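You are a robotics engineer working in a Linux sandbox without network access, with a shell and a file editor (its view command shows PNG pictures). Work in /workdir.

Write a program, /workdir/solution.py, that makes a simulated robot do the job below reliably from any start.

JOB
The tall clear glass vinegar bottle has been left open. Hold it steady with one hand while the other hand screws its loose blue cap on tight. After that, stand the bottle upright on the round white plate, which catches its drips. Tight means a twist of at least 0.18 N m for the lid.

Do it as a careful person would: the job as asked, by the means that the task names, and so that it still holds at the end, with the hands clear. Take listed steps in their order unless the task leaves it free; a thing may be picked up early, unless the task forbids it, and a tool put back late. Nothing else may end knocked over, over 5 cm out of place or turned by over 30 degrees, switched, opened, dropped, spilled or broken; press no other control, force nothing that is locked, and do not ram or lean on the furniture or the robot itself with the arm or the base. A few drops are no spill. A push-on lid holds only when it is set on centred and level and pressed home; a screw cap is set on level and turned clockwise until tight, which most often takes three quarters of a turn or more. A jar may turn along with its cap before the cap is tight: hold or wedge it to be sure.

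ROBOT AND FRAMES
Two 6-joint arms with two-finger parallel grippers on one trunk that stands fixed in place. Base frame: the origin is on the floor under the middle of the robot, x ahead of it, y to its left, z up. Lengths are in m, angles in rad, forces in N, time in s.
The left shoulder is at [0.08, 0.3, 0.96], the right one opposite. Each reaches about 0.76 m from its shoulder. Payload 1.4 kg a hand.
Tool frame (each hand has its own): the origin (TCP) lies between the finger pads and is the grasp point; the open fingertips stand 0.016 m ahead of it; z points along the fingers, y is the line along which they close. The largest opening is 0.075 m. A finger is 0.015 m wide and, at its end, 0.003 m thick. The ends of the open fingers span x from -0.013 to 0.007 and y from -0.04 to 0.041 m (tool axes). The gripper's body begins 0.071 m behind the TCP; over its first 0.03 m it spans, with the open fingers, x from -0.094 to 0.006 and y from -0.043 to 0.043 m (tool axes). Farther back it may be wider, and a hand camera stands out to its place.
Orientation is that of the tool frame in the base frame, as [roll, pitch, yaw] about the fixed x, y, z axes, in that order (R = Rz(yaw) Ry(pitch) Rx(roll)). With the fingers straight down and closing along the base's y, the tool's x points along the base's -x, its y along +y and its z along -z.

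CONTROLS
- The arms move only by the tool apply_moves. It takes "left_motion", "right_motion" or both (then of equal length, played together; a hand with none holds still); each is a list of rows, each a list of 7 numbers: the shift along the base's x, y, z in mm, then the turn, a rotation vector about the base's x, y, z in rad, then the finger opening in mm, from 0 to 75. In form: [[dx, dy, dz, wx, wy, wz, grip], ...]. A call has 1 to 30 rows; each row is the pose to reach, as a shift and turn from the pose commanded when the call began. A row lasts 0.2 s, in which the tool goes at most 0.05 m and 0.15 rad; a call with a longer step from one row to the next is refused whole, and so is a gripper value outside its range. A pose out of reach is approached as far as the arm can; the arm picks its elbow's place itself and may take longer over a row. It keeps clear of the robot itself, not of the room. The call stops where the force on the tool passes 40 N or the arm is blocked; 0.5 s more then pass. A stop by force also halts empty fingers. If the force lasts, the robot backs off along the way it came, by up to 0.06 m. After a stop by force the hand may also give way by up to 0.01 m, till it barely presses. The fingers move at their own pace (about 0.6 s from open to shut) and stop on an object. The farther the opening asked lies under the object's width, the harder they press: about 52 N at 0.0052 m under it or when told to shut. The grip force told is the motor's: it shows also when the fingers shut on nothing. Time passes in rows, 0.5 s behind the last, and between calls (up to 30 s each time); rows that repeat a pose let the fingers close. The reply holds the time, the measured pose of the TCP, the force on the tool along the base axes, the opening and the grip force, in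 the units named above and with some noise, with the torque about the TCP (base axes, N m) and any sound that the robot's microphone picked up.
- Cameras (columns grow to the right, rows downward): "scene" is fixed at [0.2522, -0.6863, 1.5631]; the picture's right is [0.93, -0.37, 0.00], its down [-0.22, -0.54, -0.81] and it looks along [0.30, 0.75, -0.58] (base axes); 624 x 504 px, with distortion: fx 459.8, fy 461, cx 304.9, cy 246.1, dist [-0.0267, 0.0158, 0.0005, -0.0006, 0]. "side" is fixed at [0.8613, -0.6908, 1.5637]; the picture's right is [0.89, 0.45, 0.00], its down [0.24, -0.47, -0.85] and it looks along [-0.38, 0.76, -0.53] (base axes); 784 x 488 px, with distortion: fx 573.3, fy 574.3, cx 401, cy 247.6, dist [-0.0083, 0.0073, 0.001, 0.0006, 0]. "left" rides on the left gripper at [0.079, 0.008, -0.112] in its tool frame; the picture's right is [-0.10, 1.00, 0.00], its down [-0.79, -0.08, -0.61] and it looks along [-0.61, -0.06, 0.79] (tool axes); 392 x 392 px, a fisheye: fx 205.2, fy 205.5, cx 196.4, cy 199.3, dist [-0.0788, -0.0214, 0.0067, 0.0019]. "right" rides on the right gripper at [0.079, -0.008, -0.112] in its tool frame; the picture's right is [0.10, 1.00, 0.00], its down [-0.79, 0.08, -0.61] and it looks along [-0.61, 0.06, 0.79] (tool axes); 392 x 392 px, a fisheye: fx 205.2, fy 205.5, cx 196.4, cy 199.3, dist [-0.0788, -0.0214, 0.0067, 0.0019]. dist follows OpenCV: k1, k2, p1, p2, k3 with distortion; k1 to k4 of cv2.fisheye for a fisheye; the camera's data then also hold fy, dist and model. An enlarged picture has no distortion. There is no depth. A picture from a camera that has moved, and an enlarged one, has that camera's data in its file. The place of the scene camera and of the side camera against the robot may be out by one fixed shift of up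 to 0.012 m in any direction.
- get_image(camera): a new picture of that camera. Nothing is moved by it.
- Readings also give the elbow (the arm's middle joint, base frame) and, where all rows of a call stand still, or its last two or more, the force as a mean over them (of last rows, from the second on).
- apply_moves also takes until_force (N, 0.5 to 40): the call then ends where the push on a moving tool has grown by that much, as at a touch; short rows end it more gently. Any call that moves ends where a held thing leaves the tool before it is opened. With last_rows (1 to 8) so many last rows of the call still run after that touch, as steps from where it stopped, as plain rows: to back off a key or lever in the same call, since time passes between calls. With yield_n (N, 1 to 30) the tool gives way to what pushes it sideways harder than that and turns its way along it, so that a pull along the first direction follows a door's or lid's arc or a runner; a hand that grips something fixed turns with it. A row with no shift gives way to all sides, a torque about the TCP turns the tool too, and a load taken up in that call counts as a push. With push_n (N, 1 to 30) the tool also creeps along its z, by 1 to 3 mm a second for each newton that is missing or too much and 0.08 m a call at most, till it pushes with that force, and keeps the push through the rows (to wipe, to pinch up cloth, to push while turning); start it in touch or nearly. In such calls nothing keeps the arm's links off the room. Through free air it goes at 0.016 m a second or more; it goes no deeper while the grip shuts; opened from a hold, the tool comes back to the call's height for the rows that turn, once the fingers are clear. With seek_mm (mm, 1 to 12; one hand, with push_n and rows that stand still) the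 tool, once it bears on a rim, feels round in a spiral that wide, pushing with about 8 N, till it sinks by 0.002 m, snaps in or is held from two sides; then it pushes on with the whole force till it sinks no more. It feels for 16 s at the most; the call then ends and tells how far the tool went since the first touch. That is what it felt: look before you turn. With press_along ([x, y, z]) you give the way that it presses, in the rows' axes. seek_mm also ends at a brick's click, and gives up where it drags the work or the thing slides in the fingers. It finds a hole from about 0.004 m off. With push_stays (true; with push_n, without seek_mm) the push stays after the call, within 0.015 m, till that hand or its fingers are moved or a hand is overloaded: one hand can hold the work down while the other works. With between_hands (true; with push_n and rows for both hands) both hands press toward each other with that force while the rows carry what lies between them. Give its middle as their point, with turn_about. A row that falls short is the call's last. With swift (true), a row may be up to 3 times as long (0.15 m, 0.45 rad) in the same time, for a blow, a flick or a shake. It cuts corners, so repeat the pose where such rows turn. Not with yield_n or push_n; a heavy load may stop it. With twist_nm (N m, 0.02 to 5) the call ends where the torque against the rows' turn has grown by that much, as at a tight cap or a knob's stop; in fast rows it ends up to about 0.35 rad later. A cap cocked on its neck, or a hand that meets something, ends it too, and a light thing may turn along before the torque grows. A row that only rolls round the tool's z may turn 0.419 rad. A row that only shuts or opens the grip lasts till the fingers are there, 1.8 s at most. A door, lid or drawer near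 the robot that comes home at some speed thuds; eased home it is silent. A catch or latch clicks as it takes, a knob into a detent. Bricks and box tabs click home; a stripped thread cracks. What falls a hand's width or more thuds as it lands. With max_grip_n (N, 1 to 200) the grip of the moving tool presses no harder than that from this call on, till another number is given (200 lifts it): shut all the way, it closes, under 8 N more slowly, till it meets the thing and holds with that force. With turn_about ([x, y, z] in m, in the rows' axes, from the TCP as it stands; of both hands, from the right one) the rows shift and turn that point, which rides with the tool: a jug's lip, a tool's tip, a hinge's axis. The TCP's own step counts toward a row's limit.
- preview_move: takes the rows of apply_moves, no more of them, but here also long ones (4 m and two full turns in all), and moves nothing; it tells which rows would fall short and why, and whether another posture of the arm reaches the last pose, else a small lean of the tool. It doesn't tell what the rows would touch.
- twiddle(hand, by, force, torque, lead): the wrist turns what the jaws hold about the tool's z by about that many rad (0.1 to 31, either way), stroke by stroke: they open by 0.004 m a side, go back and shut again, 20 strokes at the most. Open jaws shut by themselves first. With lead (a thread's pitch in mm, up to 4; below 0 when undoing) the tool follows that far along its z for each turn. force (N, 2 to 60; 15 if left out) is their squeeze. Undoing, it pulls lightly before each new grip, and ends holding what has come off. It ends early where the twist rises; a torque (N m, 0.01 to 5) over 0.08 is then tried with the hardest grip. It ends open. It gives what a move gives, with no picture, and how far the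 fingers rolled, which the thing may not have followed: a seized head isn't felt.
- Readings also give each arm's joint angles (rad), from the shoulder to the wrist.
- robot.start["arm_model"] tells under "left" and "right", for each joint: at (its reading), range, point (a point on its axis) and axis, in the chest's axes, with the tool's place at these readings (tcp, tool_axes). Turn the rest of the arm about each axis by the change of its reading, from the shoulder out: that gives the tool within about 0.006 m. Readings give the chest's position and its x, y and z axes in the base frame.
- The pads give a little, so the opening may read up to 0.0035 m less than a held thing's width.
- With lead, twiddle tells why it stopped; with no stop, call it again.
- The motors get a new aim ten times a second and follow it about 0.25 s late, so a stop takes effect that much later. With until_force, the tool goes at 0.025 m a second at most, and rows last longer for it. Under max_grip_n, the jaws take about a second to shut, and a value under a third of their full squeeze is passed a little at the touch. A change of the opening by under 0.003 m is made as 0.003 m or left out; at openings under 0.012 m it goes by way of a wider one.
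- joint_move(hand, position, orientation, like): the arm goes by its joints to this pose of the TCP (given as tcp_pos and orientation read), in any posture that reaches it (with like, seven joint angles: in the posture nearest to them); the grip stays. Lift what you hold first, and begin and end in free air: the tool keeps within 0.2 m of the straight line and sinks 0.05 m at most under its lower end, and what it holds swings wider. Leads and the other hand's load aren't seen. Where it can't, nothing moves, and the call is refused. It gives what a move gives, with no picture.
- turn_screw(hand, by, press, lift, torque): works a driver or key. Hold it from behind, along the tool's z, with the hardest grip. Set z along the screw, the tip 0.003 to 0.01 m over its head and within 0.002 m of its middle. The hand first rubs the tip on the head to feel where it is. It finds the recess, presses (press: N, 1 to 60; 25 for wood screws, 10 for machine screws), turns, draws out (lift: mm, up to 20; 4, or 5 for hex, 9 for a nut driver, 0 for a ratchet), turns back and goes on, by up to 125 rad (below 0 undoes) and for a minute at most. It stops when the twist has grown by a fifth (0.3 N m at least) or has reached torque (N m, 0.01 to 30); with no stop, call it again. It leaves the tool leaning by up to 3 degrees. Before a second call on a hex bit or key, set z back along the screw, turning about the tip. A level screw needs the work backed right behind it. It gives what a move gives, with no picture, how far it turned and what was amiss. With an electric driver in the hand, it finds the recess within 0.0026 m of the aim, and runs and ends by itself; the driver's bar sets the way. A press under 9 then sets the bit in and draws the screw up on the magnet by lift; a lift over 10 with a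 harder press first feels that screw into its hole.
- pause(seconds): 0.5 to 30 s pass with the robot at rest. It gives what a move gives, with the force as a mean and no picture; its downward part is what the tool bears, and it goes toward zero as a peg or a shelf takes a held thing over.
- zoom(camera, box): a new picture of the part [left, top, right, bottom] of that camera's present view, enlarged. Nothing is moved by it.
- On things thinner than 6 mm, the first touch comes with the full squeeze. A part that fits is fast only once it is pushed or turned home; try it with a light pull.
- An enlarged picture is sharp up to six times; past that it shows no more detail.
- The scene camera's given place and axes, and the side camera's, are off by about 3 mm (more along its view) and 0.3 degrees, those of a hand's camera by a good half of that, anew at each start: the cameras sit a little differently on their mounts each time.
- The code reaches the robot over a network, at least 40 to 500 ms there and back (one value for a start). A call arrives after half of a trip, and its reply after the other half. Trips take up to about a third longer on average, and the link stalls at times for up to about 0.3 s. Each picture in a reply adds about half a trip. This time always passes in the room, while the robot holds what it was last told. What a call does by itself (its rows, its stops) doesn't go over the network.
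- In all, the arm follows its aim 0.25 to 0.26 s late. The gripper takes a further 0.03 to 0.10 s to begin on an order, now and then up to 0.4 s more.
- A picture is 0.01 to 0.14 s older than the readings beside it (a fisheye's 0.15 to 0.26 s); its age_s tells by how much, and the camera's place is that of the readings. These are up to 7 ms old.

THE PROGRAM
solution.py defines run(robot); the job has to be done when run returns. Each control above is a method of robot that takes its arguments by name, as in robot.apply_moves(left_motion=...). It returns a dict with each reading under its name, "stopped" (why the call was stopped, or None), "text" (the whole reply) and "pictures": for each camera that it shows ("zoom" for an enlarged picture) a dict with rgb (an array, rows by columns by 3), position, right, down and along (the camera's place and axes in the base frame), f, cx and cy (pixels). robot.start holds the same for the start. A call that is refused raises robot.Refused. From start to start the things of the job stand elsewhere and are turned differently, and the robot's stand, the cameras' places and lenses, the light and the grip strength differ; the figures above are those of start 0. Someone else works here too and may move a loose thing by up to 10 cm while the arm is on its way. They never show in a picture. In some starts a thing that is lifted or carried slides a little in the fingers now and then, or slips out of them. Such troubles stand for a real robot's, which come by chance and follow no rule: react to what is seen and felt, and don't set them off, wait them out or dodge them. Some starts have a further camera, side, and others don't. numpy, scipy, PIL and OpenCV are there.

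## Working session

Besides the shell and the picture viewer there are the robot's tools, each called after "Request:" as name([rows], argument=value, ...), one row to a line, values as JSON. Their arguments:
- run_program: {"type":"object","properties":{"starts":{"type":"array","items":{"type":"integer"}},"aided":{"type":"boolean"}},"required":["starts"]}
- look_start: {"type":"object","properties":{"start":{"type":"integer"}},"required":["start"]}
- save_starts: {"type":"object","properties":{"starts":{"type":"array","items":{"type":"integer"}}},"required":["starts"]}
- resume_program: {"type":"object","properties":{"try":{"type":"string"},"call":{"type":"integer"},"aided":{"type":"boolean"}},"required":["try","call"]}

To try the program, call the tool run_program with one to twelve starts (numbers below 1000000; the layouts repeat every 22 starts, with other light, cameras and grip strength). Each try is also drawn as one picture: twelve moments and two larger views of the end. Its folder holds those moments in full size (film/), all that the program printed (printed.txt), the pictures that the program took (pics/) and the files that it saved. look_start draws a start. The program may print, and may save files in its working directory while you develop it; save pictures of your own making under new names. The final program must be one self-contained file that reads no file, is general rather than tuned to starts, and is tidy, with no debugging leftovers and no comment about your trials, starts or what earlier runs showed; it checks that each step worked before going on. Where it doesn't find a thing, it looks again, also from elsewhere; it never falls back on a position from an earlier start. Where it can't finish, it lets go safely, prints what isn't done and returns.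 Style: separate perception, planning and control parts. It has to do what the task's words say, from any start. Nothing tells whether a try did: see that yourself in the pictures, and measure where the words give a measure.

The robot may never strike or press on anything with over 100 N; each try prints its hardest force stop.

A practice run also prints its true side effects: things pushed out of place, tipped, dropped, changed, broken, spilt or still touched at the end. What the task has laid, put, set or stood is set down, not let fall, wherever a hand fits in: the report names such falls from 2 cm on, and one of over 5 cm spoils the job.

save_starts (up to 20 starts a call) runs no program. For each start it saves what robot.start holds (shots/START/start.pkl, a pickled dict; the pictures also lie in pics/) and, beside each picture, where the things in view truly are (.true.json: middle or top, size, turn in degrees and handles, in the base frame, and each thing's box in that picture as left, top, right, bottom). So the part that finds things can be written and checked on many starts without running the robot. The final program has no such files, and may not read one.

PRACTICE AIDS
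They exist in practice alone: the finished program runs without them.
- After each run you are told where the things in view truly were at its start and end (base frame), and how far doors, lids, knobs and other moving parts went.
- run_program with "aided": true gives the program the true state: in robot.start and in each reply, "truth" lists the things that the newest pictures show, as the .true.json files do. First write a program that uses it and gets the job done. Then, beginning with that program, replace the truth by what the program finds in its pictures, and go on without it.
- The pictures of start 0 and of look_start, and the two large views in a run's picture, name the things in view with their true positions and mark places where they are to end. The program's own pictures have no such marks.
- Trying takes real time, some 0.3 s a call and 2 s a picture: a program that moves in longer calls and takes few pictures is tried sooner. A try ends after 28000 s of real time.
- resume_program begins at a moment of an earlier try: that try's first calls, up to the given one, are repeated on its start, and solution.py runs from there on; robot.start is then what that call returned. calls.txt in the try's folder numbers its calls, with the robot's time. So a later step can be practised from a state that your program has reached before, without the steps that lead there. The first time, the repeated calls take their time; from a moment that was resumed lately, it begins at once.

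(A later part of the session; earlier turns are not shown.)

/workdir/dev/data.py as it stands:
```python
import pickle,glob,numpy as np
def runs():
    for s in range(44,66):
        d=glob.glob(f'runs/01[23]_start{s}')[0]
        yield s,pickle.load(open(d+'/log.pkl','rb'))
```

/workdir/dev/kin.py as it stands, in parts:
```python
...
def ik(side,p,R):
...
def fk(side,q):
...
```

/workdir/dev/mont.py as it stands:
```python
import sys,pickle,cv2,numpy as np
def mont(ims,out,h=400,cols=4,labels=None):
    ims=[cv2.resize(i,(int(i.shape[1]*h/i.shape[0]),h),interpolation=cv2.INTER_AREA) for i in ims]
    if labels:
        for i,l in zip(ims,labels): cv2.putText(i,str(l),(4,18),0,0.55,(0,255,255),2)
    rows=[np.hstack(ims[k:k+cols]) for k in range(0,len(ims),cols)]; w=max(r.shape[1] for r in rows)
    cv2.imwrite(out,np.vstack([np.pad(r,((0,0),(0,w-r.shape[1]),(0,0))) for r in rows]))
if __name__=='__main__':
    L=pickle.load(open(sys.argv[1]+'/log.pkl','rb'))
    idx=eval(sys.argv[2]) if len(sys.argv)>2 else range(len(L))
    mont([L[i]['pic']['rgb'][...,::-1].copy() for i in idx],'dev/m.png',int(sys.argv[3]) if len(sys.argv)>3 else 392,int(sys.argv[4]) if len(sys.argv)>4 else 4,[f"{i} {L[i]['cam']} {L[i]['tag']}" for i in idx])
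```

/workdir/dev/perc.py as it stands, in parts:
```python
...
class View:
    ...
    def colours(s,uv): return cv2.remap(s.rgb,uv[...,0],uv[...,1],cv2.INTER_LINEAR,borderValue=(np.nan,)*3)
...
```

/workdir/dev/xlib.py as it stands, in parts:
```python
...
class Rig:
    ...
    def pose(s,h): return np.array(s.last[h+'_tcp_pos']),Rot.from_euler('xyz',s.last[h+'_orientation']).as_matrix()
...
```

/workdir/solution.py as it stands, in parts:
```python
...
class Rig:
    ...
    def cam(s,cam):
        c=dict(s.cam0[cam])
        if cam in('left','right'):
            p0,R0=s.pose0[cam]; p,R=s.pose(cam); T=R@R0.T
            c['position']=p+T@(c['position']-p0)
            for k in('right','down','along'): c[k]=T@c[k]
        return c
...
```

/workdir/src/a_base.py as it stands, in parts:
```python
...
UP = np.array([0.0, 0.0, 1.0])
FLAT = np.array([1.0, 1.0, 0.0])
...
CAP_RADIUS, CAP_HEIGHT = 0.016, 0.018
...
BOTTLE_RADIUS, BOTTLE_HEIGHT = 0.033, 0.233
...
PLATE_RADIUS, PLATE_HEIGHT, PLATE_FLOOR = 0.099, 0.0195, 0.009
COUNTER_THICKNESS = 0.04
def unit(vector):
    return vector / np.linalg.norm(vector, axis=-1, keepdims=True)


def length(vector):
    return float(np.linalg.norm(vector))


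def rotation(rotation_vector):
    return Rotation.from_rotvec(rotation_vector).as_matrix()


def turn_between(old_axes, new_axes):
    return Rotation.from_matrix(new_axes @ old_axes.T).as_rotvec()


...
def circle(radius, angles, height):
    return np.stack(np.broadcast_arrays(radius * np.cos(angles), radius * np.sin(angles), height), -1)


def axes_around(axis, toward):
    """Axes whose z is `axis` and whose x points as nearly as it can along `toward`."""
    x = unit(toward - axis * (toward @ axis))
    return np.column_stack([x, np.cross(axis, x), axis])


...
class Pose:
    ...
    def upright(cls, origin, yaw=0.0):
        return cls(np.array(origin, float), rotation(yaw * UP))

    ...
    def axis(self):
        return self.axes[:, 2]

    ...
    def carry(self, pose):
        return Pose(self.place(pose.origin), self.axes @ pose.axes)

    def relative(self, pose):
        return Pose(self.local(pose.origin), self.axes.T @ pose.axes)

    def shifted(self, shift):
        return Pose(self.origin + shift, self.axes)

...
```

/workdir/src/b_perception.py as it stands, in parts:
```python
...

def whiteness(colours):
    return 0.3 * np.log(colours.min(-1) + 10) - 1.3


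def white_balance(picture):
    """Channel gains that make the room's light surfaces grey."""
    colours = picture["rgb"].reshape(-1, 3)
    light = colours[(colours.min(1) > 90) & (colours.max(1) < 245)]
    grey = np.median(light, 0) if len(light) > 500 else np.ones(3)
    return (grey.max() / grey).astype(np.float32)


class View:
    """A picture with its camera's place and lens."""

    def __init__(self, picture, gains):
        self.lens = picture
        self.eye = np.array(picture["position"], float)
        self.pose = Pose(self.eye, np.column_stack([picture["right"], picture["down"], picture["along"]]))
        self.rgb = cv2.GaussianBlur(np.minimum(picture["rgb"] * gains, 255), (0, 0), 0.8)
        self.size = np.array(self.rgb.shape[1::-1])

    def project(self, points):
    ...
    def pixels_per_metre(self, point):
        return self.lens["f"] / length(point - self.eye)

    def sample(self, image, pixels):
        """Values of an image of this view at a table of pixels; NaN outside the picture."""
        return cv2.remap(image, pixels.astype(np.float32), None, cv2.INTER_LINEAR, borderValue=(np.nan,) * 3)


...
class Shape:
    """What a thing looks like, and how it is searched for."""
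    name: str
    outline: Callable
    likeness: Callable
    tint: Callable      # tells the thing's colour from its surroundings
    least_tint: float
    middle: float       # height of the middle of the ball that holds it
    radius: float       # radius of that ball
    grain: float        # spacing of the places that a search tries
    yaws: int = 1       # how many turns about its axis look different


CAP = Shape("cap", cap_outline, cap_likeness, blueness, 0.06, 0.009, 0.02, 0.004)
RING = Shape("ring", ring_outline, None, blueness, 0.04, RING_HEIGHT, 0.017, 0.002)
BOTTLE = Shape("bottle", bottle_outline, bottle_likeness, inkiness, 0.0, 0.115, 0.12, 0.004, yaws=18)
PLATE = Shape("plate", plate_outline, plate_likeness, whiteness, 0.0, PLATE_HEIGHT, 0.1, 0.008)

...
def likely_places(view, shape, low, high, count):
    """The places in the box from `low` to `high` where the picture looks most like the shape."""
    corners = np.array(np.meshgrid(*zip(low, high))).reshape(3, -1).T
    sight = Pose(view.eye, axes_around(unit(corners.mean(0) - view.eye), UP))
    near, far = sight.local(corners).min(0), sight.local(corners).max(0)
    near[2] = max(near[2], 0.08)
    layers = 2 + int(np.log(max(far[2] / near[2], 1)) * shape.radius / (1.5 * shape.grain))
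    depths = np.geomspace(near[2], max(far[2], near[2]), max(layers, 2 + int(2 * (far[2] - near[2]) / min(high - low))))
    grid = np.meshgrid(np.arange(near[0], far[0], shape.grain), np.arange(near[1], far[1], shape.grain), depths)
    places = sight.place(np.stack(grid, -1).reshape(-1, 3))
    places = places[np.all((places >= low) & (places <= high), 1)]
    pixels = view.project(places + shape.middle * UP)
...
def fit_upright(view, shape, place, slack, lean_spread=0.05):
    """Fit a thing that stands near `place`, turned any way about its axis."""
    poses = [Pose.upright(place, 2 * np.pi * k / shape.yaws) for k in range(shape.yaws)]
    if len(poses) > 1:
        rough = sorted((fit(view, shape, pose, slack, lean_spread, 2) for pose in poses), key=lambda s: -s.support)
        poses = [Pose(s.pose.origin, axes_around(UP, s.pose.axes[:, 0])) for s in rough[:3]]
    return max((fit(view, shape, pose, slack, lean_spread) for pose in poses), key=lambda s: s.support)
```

```bash
cd /workdir; python3 - <<'E'
p='src/b_perception.py'; s=open(p).read()
s=s.replace('''    def __init__(self, picture, gains):
        self.lens = picture
        self.eye = np.array(picture["position"], float)
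        self.pose = Pose(self.eye, np.column_stack([picture["right"], picture["down"], picture["along"]]))
        self.rgb = cv2.GaussianBlur(np.minimum(picture["rgb"] * gains, 255), (0, 0), 0.8)
        self.size = np.array(self.rgb.shape[1::-1])
''','''    def __init__(self, picture, gains, pose=None):
        self.lens = picture
        self.pose = pose or Pose(np.array(picture["position"], float),
                                 np.column_stack([picture["right"], picture["down"], picture["along"]]))
        self.eye = self.pose.origin
        self.rgb = cv2.GaussianBlur(np.minimum(picture["rgb"] * gains, 255), (0, 0), 0.8)
        self.size = np.array(self.rgb.shape[1::-1])
''')
s=s.replace('''def whiteness(colours):''','''def redness(colours):
    return (colours[..., 0] - colours[..., 1]) / (colours[..., 0] + colours[..., 1] + 20)


def whiteness(colours):''')
s=s.replace("    corners = np.array(np.meshgrid(*zip(low, high))).reshape(3, -1).T\n","    corners = box_corners(low, high)\n")
s+='''

def counter_edge(views, height):
    """The x of the red counter's front edge, or None."""
    xs, ys = np.arange(0.33, 0.76, 0.002), np.arange(-0.38, 0.1, 0.01)
    response = np.zeros(len(xs))
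    for view in views:
        # From in front of the edge, the red ends at the underside of the slab.
        heights = height - COUNTER_THICKNESS * (view.eye[0] < xs)
        points = np.stack(np.broadcast_arrays(xs, ys[:, None], heights), -1)
        red = np.clip(view.sample(redness(view.rgb), view.project(points)), 0.02, 0.1)
        rise = np.nan_to_num(np.gradient(red, axis=1)).mean(0)
        response += np.convolve(rise, np.hanning(17), "same")
    return float(xs[response.argmax()]) if response.max() > 0.015 else None


class Camera:
    """Takes pictures with one camera and finds things in them."""

    def __init__(self, robot, name, arm=None):
        self.robot, self.name, self.arm = robot, name, arm
        self.picture = robot.start["pictures"][name]
        self.gains = white_balance(self.picture)
        self.mount = arm.read_pose.relative(View(self.picture, self.gains).pose) if arm else None

    def view_of(self, picture):
        return View(picture, self.gains, self.arm.pose.carry(self.mount) if self.arm else None)

    def box_around(self, points):
        """The part of the picture worth enlarging to see these points, or None."""
        wide = self.view_of(self.picture)
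        pixels = np.clip(wide.project(points), 0, wide.size)
        half = max(np.ptp(pixels, axis=0).max() / 2, wide.size.min() / 12)
        if half > 0.4 * wide.size.min():
            return None
        middle = np.clip((pixels.min(0) + pixels.max(0)) / 2, half, wide.size - half)
        if self.arm and length(np.abs(middle - wide.size / 2) + half) > 0.85 * wide.lens["f"]:
            return None
        return [int(side) for side in (*(middle - half), *(middle + half))]

    def look(self, points=None):
        """A new picture, enlarged around the given points where that helps."""
        box = None if points is None else self.box_around(points)
        if box:
            return self.view_of(self.robot.zoom(camera=self.name, box=box)["pictures"]["zoom"])
        self.picture = self.robot.get_image(camera=self.name)["pictures"][self.name]
        self.gains = white_balance(self.picture)
        return self.view_of(self.picture)

    def look_at(self, centre, radius):
        return self.look(centre + radius * np.concatenate([np.eye(3), -np.eye(3)]) * 1.2)

    def find(self, shape, middle, spread):
        """The best sighting of a thing that stands within `spread` (x, y, z) of `middle`, or None."""
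        low, high = middle - spread, middle + spread
        wide = self.look(box_corners(low - shape.breadth * FLAT, high + shape.breadth * FLAT + 2 * shape.middle * UP))
        best = None
        for place in likely_places(wide, shape, low, high, 4):
            view, centre = wide, place + shape.middle * UP
            if shape.radius * wide.pixels_per_metre(centre) < 60 and self.box_around(centre[None]):
                view = self.look_at(centre, shape.radius + 2 * shape.grain)
            sighting = fit_upright(view, shape, place, 2 * shape.grain, 0.05 if self.arm else 0.01)
            beyond = np.abs(sighting.pose.origin - middle) - spread
            if beyond.max() < 0.04 * length(centre - view.eye) and sighting.pose.lean < 0.25:
                if sighting.support > (best.support if best else shape.least_support):
                    best = sighting
            if best and best.support > shape.least_support + 0.15:
                break
        return best
'''
s=s.replace('''    radius: float       # radius of that ball
''','''    radius: float       # radius of that ball
    breadth: float      # its own radius about its axis
    least_support: float
''')
s=s.replace("0.06, 0.009, 0.02, 0.004)","0.06, 0.009, 0.02, CAP_RADIUS, 0.55, 0.004)")
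s=s.replace("RING_HEIGHT, 0.017, 0.002)","RING_HEIGHT, 0.017, CAP_RADIUS, 0.4, 0.002)")
s=s.replace("0.115, 0.12, 0.004, yaws=18)","0.115, 0.12, BOTTLE_RADIUS, 0.52, 0.004, yaws=18)")
s=s.replace("PLATE_HEIGHT, 0.1, 0.008)","PLATE_HEIGHT, 0.1, PLATE_RADIUS, 0.4, 0.008)")
open(p,'w').write(s)
p='src/a_base.py'; s=open(p).read()
s=s.replace('''def axes_around(''','''def box_corners(low, high):
    return np.array(np.meshgrid(*zip(low, high))).reshape(3, -1).T


def axes_around(''')
open(p,'w').write(s)
E
cat > src/c_planning.py <<'E'


# ======================================================================================
# Planning
# ======================================================================================


def tool_axes(heading, tilt):
    """Fingers pointing toward `heading`, `tilt` up from straight down, closing level (degrees)."""
    heading, tilt = np.radians([heading, tilt])
    z = circle(np.sin(tilt), heading, -np.cos(tilt))
    y = circle(1, heading + np.pi / 2, 0)
    return np.column_stack([np.cross(y, z), y, z])


def ahead(tool):
    """The level direction in which a tool's fingers point."""
    return unit(tool.axis * FLAT)


class Linkage:
    """An arm's kinematics.  Joints: base, shoulder, elbow, wrist pitch, wrist yaw, roll."""

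    SHOULDER, UPPER_ARM, FOREARM, WRIST, HAND, HAND_DROP = 0.02, 0.264, 0.2523, 0.0739, 0.1664, 0.0435
    LOWEST = np.array([-2.5, -1.53, 0.1, -1.77, -1.53, -2.05])
    HIGHEST = np.array([2.5, 2.05, 2.8, 1.775, 1.53, 2.05])

    def __init__(self, base):
        self.base = base

    def joints(self, tool):
        x, _, z = tool.axes.T
        wrist = tool.origin - self.HAND * z - self.HAND_DROP * x - self.base
        swing = np.arctan2(wrist[1], wrist[0])
        outward = np.array([np.cos(swing), np.sin(swing), 0.0])
        yaw = np.arcsin(outward[0] * z[1] - outward[1] * z[0])
        pitch = np.arctan2(z @ outward, z[2]) % (2 * np.pi)
        out = wrist @ outward - self.SHOULDER - self.WRIST * np.sin(pitch)
        up = wrist[2] - self.WRIST * np.cos(pitch)
        a, b = self.UPPER_ARM, self.FOREARM
        elbow = np.arccos(np.clip((out * out + up * up - a * a - b * b) / (2 * a * b), -1, 1))
        shoulder = np.arctan2(out, up) - np.arctan2(b * np.sin(elbow), a + b * np.cos(elbow))
        unrolled = np.cos(pitch) * outward - np.sin(pitch) * UP
        roll = np.arctan2(-unrolled @ tool.axes[:, 1], unrolled @ x)
        return np.array([swing, shoulder, elbow, pitch - shoulder - elbow, yaw, roll])

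    def tool(self, joints):
        """The tool's pose, and its shift and turn for each joint's motion (6 by 6)."""
        swing, yaw, roll = joints[[0, 4, 5]]
        outward, across = circle(1, swing + np.array([0, np.pi / 2]), 0)
        pitches = np.cumsum(joints[1:4])[:, None]
        upper_arm, forearm, wrist_link = np.sin(pitches) * outward + np.cos(pitches) * UP
        shoulder = self.base + self.SHOULDER * outward
        elbow = shoulder + self.UPPER_ARM * upper_arm
        wrist = elbow + self.FOREARM * forearm
        hand = wrist + self.WRIST * wrist_link
        unrolled = np.cross(across, wrist_link)
        z = np.cos(yaw) * wrist_link + np.sin(yaw) * across
        x = np.cos(roll) * unrolled + np.sin(roll) * np.cross(z, unrolled)
        tool = Pose(hand + self.HAND * z + self.HAND_DROP * x, np.column_stack([x, np.cross(z, x), z]))
        axes = np.array([UP, across, across, across, -unrolled, z])
        pivots = np.array([self.base, shoulder, elbow, wrist, hand, hand])
        return tool, np.hstack([np.cross(axes, tool.origin - pivots), axes]).T
E
python3 - <<'E'
import sys; sys.path.insert(0,'/workdir/dev')
from load import *
import kin
lk=Linkage(np.array([.06,-.3,.96]))
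for p,h,t in(((.64,-.09,1.137),60,85),((.69,-.13,.928),15,50),((.52,-.29,.923),0,85),((.38,-.32,1.1),15,55)):
    T=Pose(np.array(p),tool_axes(h,t)@rotation([0,0,.1])); q=lk.joints(T); T2,J=lk.tool(q)
    d,q2=kin.ik('right',T.origin,T.axes); print(q,q2,round(d,3),length(T2.origin-T.origin),np.abs(T2.axes-T.axes).max(),np.abs(J-kin.fk('right',q2)[2]).max())
E
```

```text
[ 0.1335  0.6744  0.7417  0.297   0.9087 -0.0125] [ 0.1335  0.6744  0.9819  0.0568  0.9087 -0.0125] 0.481 1.1443916996305594e-16 3.3306690738754696e-16 2.220446049250313e-16
[0.256  1.017  0.4872 0.7647 0.0044 0.0963] [0.256  1.017  0.7274 0.5245 0.0044 0.0963] 0.501 2.237726045655905e-16 2.220446049250313e-16 1.1102230246251565e-16
[ 0.019   0.3307  2.321  -0.9937 -0.0189  0.1017] [ 0.019   0.3307  2.5612 -1.2339 -0.0189  0.1017] 0.206 5.551115123125783e-17 1.1102230246251565e-16 1.5265566588595902e-16
[-0.2436 -0.3861  1.6654  0.9664  0.4078 -0.2073] [-0.2436 -0.3861  1.9056  0.7262  0.4078 -0.2073] 0.348 1.1102230246251565e-16 2.220446049250313e-16 1.6653345369377348e-16
```

```bash
cd /workdir; sed -i 's/-1.53, 0.1, -1.77, -1.53/-1.53, 0.1, -1.29, -1.53/' src/c_planning.py
cat >> src/c_planning.py <<'E'


@dataclass
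class Obstacle:
    """An upright cylinder on the counter."""
    foot: np.ndarray
    radius: float
    height: float

    def distance(self, points):
        offsets = points - self.foot
        return float(np.min(np.maximum(np.linalg.norm(offsets * FLAT, axis=-1) - self.radius,
                                       offsets[..., 2] - self.height)))


CAMERA_SPOT, CAMERA_SIZE = np.array([0.079, 0.0, -0.112]), 0.014  # tool frame
FINGERTIP = np.array([0.007, 0.0, 0.016])                         # the tips' lower corner
WIDE_OPEN, CAP_OPEN, STROKE_OPEN = 0.075, 0.056, 0.046
LEVEL_TILT = 85
BOTTLE_GRIP_HEIGHT, CAP_GRIP_HEIGHT = 0.113, 0.012
GRIP_DEPTH = 0.004                                                # of a thing's axis behind the TCP
STROKE = 48                                                       # degrees


def hand_points(tool, opening):
    """Points on the outside of a hand and its camera."""
    half = opening / 2
    side = np.array([[0.007, half + 0.003, 0.016], [-0.013, half + 0.003, 0.016],
                     [0.007, half + 0.014, -0.02], [-0.05, half + 0.014, -0.02],
                     [0.006, half + 0.025, -0.06], [-0.094, half + 0.025, -0.06],
                     [0.006, 0.045, -0.1], [0.0, 0.045, -0.15], [0.0, 0.045, -0.2], [0.0, 0.045, -0.25],
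                     CAMERA_SPOT + [CAMERA_SIZE, 0.02, 0.0]])
    return tool.place(np.concatenate([side, side * [1, -1, 1]]))


def clearance(tools, opening, obstacles):
    points = np.concatenate([hand_points(tool, opening) for tool in tools])
    return min((obstacle.distance(points) for obstacle in obstacles), default=1.0)


def grip_on(foot, height, heading, tilt):
    axes = tool_axes(heading, tilt)
    return Pose(foot + height * UP + GRIP_DEPTH * unit(axes[:, 2] * FLAT), axes)


def backed_off(tool, back, up):
    return tool.shifted(up * UP - back * ahead(tool))


def cheapest(options):
    """The plan of the (cost, plan) pair that costs least, or None."""
    return min(options, key=lambda option: option[0], default=(0, None))[1]


def plan_steep_grip(arm, cap, obstacles):
    """(height, heading, tilt) of a grip on a cap that lies far in on the counter.

    The hand slopes down so steeply that its camera stays above the counter.
    """
    options = []
    for tilt in range(46, 61, 2):
        tip_drop = -(tool_axes(0, tilt) @ FINGERTIP)[2]
        camera_drop = CAMERA_SIZE - (tool_axes(0, tilt) @ CAMERA_SPOT)[2]
        height = max(tip_drop + 0.003, camera_drop + 0.002)
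        if height - tip_drop > CAP_HEIGHT - 0.006:
            break
        for heading in range(-40, 81, 4):
            grip = grip_on(cap - 2 * GRIP_DEPTH * circle(1, np.radians(heading), 0), height, heading, tilt)
            path = [grip, backed_off(grip, 0.0, 0.015), backed_off(grip, 0.05, 0.04)]
            slack, room = arm.slack(path), clearance(path, CAP_OPEN, obstacles)
            if slack > 0 and room > 0.005:
                cost = (tilt - 46) / 5 + abs(heading - 15) / 60 + 0.05 / (slack + 0.03) + 0.03 / min(room, 0.04)
                options.append((cost, (height, heading, tilt)))
    return cheapest(options)


def plan_bottle_grip(arm, bottle, obstacles):
    """(heading, tilt) of a grip on the bottle's body."""
    options = []
    for tilt in (84, 87, 90, 93):
        for heading in range(-70, 31, 4):
            grip = grip_on(bottle, BOTTLE_GRIP_HEIGHT, heading, tilt)
            path = [grip, backed_off(grip, 0.0, 0.015), backed_off(grip, 0.06, 0.01), backed_off(grip, 0.12, 0.03)]
            slack, room = arm.slack(path), clearance(path, WIDE_OPEN, obstacles)
            if slack > 0 and room > 0.002:
                cost = (tilt - 84) / 6 + abs(heading + 50) / 20 + 0.15 / (slack + 0.03) + 0.01 / min(room, 0.03)
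                options.append((cost, (heading, tilt)))
    return cheapest(options)


def plan_strokes(arm, bottle):
    """The heading at which the screwing hand begins its strokes, or None."""
    for heading in range(70, 55, -2):
        if arm.slack([grip_on(bottle, BOTTLE_HEIGHT + rise, heading - turned, LEVEL_TILT)
                      for rise in (0.0, 0.035) for turned in (0, STROKE)]) > 0.12:
            return heading
    return None
E
cat > src/d_control.py <<'E'


# ======================================================================================
# Control
# ======================================================================================


class Setback(Exception):
    """A step did not work; it may be tried again."""


class Link:
    """The robot's moves, and the readings of the latest one."""

    def __init__(self, robot):
        self.robot, self.readings = robot, robot.start

    def play(self, side, rows, **options):
        self.readings = self.robot.apply_moves(**{side + "_motion": rows}, **options)
        return self.readings["stopped"]


class Calibration:
    """A Kalman filter for the offsets between an arm's read joint angles and its true ones.

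    Its state: six offsets, then the foot of the upright thing that the hand's camera watches.
    """

    SPREAD = np.radians([0.7, 0.7, 0.7, 3.5, 3.0, 3.0])
    DRIFT = np.radians([0.1, 0.2, 0.2, 0.5, 0.5, 0.5])   # for each radian that the joints move

    def __init__(self, linkage):
        self.linkage = linkage
        self.state = np.zeros(9)
        self.covariance = np.diag(np.append(self.SPREAD, [1.0, 1.0, 1.0]) ** 2)
        self.joints = None

    @property
    def offsets(self):
        return self.state[:6]

    @property
    def foot(self):
        return self.state[6:].copy()

    def watch(self, place, spread):
        """Begin anew on the leading coordinates of the watched foot that `place` gives."""
        for index, value in enumerate(place, 6):
            self.state[index] = value
            self.covariance[index] = self.covariance[:, index] = 0
            self.covariance[index, index] = spread ** 2

    def slopes(self, joints, point):
        """How the misfit of a seen point and of the seen vertical change with the state."""
        tool, motions = self.linkage.tool(joints + self.offsets)
        shifts = motions[:3] + np.cross(motions[3:].T, point - tool.origin).T
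        return np.block([[shifts, -np.eye(3)], [np.cross(motions[3:].T, UP).T[:2], np.zeros((2, 3))]])

    def doubt(self, joints):
        """Standard deviations of where the watched foot will be seen."""
        slopes = self.slopes(joints, self.foot)[:3]
        return np.sqrt(np.diag(slopes @ self.covariance @ slopes.T))

    def learn(self, joints, in_tool, height, noise, lean_noise):
        """Take in a thing's pose in the tool's frame, as measured `height` up its axis."""
        if self.joints is not None:
            self.covariance[:6, :6] += np.diag(self.DRIFT ** 2 * length(joints - self.joints))
        self.joints = joints
        seen = self.linkage.tool(joints + self.offsets)[0].carry(in_tool)
        misfit = np.append(seen.at(height) - self.foot - height * UP, seen.axis[:2])
        slopes = self.slopes(joints, seen.at(height))
        noises = np.diag([noise ** 2] * 3 + [lean_noise ** 2] * 2)
        expected = slopes @ self.covariance @ slopes.T + noises
        if misfit[:2] @ np.linalg.solve(expected[:2, :2], misfit[:2]) > 12:
            self.watch(self.foot[:2], 0.1)
            expected = slopes @ self.covariance @ slopes.T + noises
        gain = self.covariance @ slopes.T @ np.linalg.inv(expected)
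        self.state = self.state - gain @ misfit
        self.covariance = self.covariance - gain @ expected @ gain.T


class Arm:
    """Moves one hand to true poses, making up for its joints' offsets, sag and friction."""

    STIFFNESS = np.array([80.0, 80.0, 80.0, 10.0, 10.0, 10.0])     # N m per rad
    FRICTION = np.array([3.5, 13.0, 9.0, 8.0, 5.0, 5.0]) * 1e-3    # lag of a sliding joint, rad
    REVERSAL = np.array([6.0, 2.5, 6.0, 8.0, 8.0, 6.0]) * 1e-3     # travel over which that lag turns round

    def __init__(self, link, side):
        self.link, self.side = link, side
        shoulder = np.array([0.06, 0.3 if side == "left" else -0.3, 0.0])
        self.linkage = Linkage(np.array(link.readings["chest position"]) + shoulder)
        self.calibration = Calibration(self.linkage)
        self.aim = self.read_pose       # the pose last commanded
        self.sag = np.zeros(6)          # the joints' steady lag behind their aim
        self.drag = np.zeros(6)         # -1 to 1: the way in which friction holds each joint back
        self.force = ZERO               # what the hand is to push with
        self.opening = WIDE_OPEN

    def reading(self, name):
        return self.link.readings[f"{self.side}_{name}"]

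    @property
    def read_pose(self):
        return Pose(np.array(self.reading("tcp_pos")),
                    Rotation.from_euler("xyz", self.reading("orientation")).as_matrix())

    @property
    def joints(self):
        return self.linkage.joints(self.read_pose)

    @property
    def pose(self):
        return self.linkage.tool(self.joints + self.calibration.offsets)[0]

    @property
    def width(self):
        return self.reading("gripper_width")

    def joints_for(self, tool):
        return self.linkage.joints(tool) - self.calibration.offsets

    def slack(self, tools):
        """How far, in radians, the joints stay from their limits at these poses."""
        joints = np.array([self.joints_for(tool) for tool in tools])
        room = np.minimum(joints - Linkage.LOWEST, Linkage.HIGHEST - joints)
        room[:, 2] = np.minimum(0.5 * (joints[:, 2] - 0.22), room[:, 2])
        return float(room.min())

    def give(self, joints, force):
        return self.linkage.tool(joints)[1][:3].T @ force / self.STIFFNESS

    def commands(self, goal, pivot, force, count):
        """The poses to command so that the point `pivot` of the tool goes straight to its goal."""
        start, joints, drag = self.pose, self.joints, self.drag.copy()
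        shift, turn = goal.place(pivot) - start.place(pivot), turn_between(start.axes, goal.axes)
        strain = self.linkage.joints(self.aim) - joints - self.sag - self.FRICTION * drag - self.give(joints, self.force)
        poses = []
        for share in np.arange(1, count + 1) / count:
            axes = rotation(share * turn) @ start.axes
            step = self.joints_for(Pose(start.place(pivot) + share * shift - axes @ pivot, axes)) - joints
            joints = joints + step
            drag += (np.sign(step) - drag) * (1 - np.exp(-np.abs(step) / self.REVERSAL))
            lead = self.sag + self.FRICTION * drag + self.give(joints, self.force + share * (force - self.force))
            aim = np.clip(joints + lead + (1 - share) * strain, Linkage.LOWEST, Linkage.HIGHEST)
            poses.append(self.linkage.tool(aim)[0])
        return poses, drag

    def move(self, goal=None, pivot=ZERO, force=None, speed=0.12, turning=0.45, rest=0, free=True, **options):
        """One straight move.  In `free` air, the lag that is left teaches the joints' sag."""
        start, before = self.pose, self.joints
        goal, force = goal or start, self.force if force is None else force
        seconds = max(length(goal.place(pivot) - start.place(pivot)) / speed,
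                      length(turn_between(start.axes, goal.axes)) / turning, length(force - self.force) / 5)
        for count in range(int(np.clip(np.ceil(seconds / 0.2), 2, 30 - rest)), 31 - rest):
            poses, drag = self.commands(goal, pivot, force, count)
            if all(length(b.origin - a.origin) < 0.045 and length(turn_between(a.axes, b.axes)) < 0.14
                   for a, b in zip([self.aim] + poses, poses)):
                break
        rows = [[*map(float, 1000 * (pose.origin - self.aim.origin)), *map(float, turn_between(self.aim.axes, pose.axes)),
                 1000 * self.opening] for pose in poses + poses[-1:] * rest]
        stopped = self.link.play(self.side, rows, **options)
        if stopped:
            self.aim, self.force, self.drag = self.read_pose, ZERO, np.zeros(6)
            raise Setback(f"the {self.side} hand was stopped: {stopped}")
        self.aim, self.force = poses[-1], force
        lag = self.linkage.joints(self.aim) - self.joints - self.give(self.joints, force)
        if free:
            travel = self.joints - before
            moved = 1 - np.exp(-np.abs(travel) / self.REVERSAL)
            likely = np.where((np.abs(drag) > 0.9) & (np.abs(travel) > 0.03), drag,
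                              self.drag + (np.sign(travel) - self.drag) * moved)
            self.sag += 0.5 * moved * (lag - self.sag - self.FRICTION * likely)
            self.sag += 0.5 * (np.clip(self.sag, lag - 1.15 * self.FRICTION, lag + 1.15 * self.FRICTION) - self.sag)
        self.drag = np.clip((lag - self.sag) / self.FRICTION, -1.15, 1.15)

    def settle(self, goal, tolerance=0.0015, tries=3, pivot=ZERO, **manner):
        """Move, and correct till the hand is there.  Tells whether it is."""
        for _ in range(tries):
            self.move(goal, pivot, **manner)
            tool = self.pose
            if (length(tool.place(pivot) - goal.place(pivot)) < tolerance
                    and length(turn_between(tool.axes, goal.axes)) < 0.01 + 4 * tolerance):
                return True
        return False

    def shut(self, squeeze):
        self.opening = 0.0
        self.move(rest=6, free=False, max_grip_n=squeeze)

    def open(self, opening):
        self.opening = opening
        self.move(force=ZERO, rest=3, free=False)
E
cat > dev/harness.py <<'E'


# ---- development harness ----
import pickle, traceback
np.set_printoptions(precision=4, suppress=True, linewidth=200)
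LOG = []; TRUTH = {}
class Spy:
    def __init__(s, robot):
        s.r = robot; s.start = dict(robot.start); s.Refused = robot.Refused; s.n = 0; s.last = robot.start
        if NO_SIDE: s.start['pictures'] = {k: v for k, v in s.start['pictures'].items() if k != 'side'}
        s.note(robot.start)
    def note(s, r):
        for t in r.get('truth', []) or []:
            if isinstance(t, dict): TRUTH[t['name']] = t
    def __getattr__(s, name):
        def call(**kw):
            r = getattr(s.r, name)(**kw); s.n += 1; s.note(r); CALLS[0] = s.n
            if 'clock' in r: s.last = r; CALLS[1] = r['clock']
            if r.get('stopped'): say('STOPPED', r['stopped'])
            for k in r:
                if 'sound' in k or 'heard' in k: say('SOUND', r[k])
            return r
        return call
CALLS = [0, 0]
def say(*a): print(f'[{CALLS[0]} {CALLS[1]:.0f}s]', *a)
def mm(v): return np.round(np.asarray(v) * 1000, 1)
def dg(v): return np.degrees(v).round(1)
_look = Camera.look
def look(self, points=None):
    v = _look(self, points)
    LOG.append(dict(cam=self.name, pic=v.lens, pose=(v.pose.origin, v.pose.axes), gains=self.gains, truth=dict(TRUTH), n=CALLS[0], tag=str(CALLS[0]), fits=[],
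                    joints=self.arm.joints if self.arm else None, mount=(self.mount.origin, self.mount.axes) if self.arm else None))
    v.log = LOG[-1]
    return v
Camera.look = look
_fit = fit
def fit(view, shape, pose, slack, lean_spread=0.05, rounds=6):
    s = _fit(view, shape, pose, slack, lean_spread, rounds)
    if rounds > 2 and hasattr(view, 'log'): view.log['fits'].append((shape.name, s.pose.origin, s.pose.axes, s.support))
    return s
_find = Camera.find
NAMES = dict(cap='lid', bottle='vinegar bottle', ring='vinegar bottle', plate='side plate')
def true_foot(name):
    t = TRUTH.get(NAMES[name])
    return None if t is None else np.array([*t['centre'][:2], t['foot_top_z'][0]])
def find(self, shape, middle, spread):
    s = _find(self, shape, middle, spread); T = true_foot(shape.name)
    say('find', self.name, shape.name, 'NONE' if s is None else f"{s.pose.origin} lean {dg(s.pose.axis[:2])} q {s.support:.2f} off {mm(s.pose.origin - middle)}" + ('' if T is None else f' err {mm(s.pose.origin - T)}'))
    return s
Camera.find = find
_learn = Calibration.learn
def learn(self, joints, in_tool, height, noise, lean_noise):
    seen = self.linkage.tool(joints + self.offsets)[0].carry(in_tool); m = seen.at(height) - self.foot - height * UP
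    _learn(self, joints, in_tool, height, noise, lean_noise)
    LOG[-1]['learn'] = (joints, in_tool.origin, in_tool.axes, height, noise, lean_noise)
    say('   learn misfit', mm(m), dg(seen.axis[:2]), 'offsets', dg(self.offsets), 'foot', self.foot)
Calibration.learn = learn
NO_SIDE = False
def _wrap(f):
    def run(robot):
        try: f(Spy(robot))
        except Exception: traceback.print_exc(); print(traceback.format_exc())
        finally: pickle.dump(LOG, open('log.pkl', 'wb'))
    return run
E
cat > dev/e8.py <<'E'
def exp(robot):
    link=Link(robot); L,R=Arm(link,'left'),Arm(link,'right')
    cams={n:Camera(robot,n) for n in('scene','side')}; cl,cr=Camera(robot,'left',L),Camera(robot,'right',R)
    mid,sp=np.array([.64,.02,.91]),np.array([.22,.4,.05]); S={}
    for n,c in cams.items():
        for sh in(BOTTLE,PLATE,CAP):
            s=c.find(sh,mid,sp*[1,1,.4 if sh is CAP else 1])
            if s: S.setdefault(sh.name,s.pose.origin)
        say('edge',n,counter_edge([c.look()],S['bottle'][2]),true_foot('cap')[0]-.118)
    h=S['bottle'][2]; B=S['bottle']; C=S['cap']
    for a,y,hd,t in((L,.3,-25,65),(R,-.32,15,55)):
        a.move(Pose(np.array([.39,y,1.0]),tool_axes(0,5))); a.move(Pose(np.array([.38,y,1.1]),tool_axes(hd,t)),rest=1)
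        a.calibration.watch([0,0,h],0.008)
    def see(cam,sh):
        a=cam.arm; k=a.calibration; s=cam.find(sh,k.foot,3*k.doubt(a.joints)+0.01)
        if s:
            d=length(s.pose.at(sh.middle)-a.pose.carry(cam.mount).origin)
            k.learn(a.joints,a.pose.relative(s.pose),sh.middle,0.001+0.06*d*d,0.02 if sh is BOTTLE else 0.05)
    L.calibration.watch(B[:2],0.012); see(cl,BOTTLE)
    R.calibration.watch(B[:2],0.012); see(cr,BOTTLE)
    R.calibration.watch(C[:2],0.012); see(cr,CAP)
    say('edge right',counter_edge([cr.look()],R.calibration.foot[2]),'left',counter_edge([cl.look()],L.calibration.foot[2]))
    for hd,t,back,up in((15,52,.08,.06),(25,52,.03,.03),(-10,60,.04,.06),(-10,75,.05,.11),(20,85,.08,.13)):
        R.move(backed_off(grip_on(R.calibration.foot,0.018,hd,t),back,up),rest=1); see(cr,CAP)
    R.move(Pose(np.array([.45,-.28,1.15]),tool_axes(30,85)))
    R.calibration.watch(B[:2],0.012)
    for hd,back,up in((30,.12,-.06),(60,.12,-.06),(15,.12,-.06)):
        R.move(backed_off(grip_on(R.calibration.foot,0.233,hd,85),back,up),rest=1); see(cr,BOTTLE)
    R.move(backed_off(grip_on(R.calibration.foot,0.233,15,85),.12,.03))
    for hd in(20,45,62,20,62):
        g=grip_on(R.calibration.foot,0.26,hd,85)
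        if R.slack([g])<0: continue
        R.move(g,rest=1); k=R.calibration
        v=cr.look_at(k.foot+RING_HEIGHT*UP,0.028); s=fit(v,RING,Pose.upright(k.foot),0.008); say('ring',hd,round(s.support,2))
        k.learn(R.joints,R.pose.relative(s.pose),RING_HEIGHT,0.001,0.05)
    R.move(backed_off(R.pose,.1,0)); R.move(Pose(np.array([.45,-.3,1.15]),tool_axes(15,75)))
    for hd,back,up in((-30,.14,.04),(-50,.12,.03),(-40,.06,.01)):
        L.move(backed_off(grip_on(L.calibration.foot,0.115,hd,85),back,up),rest=1); see(cl,BOTTLE)
run=_wrap(exp)
E
cat src/*.py dev/harness.py dev/e8.py > solution.py; python3 -c "import solution"
```

```text
(no output)
```

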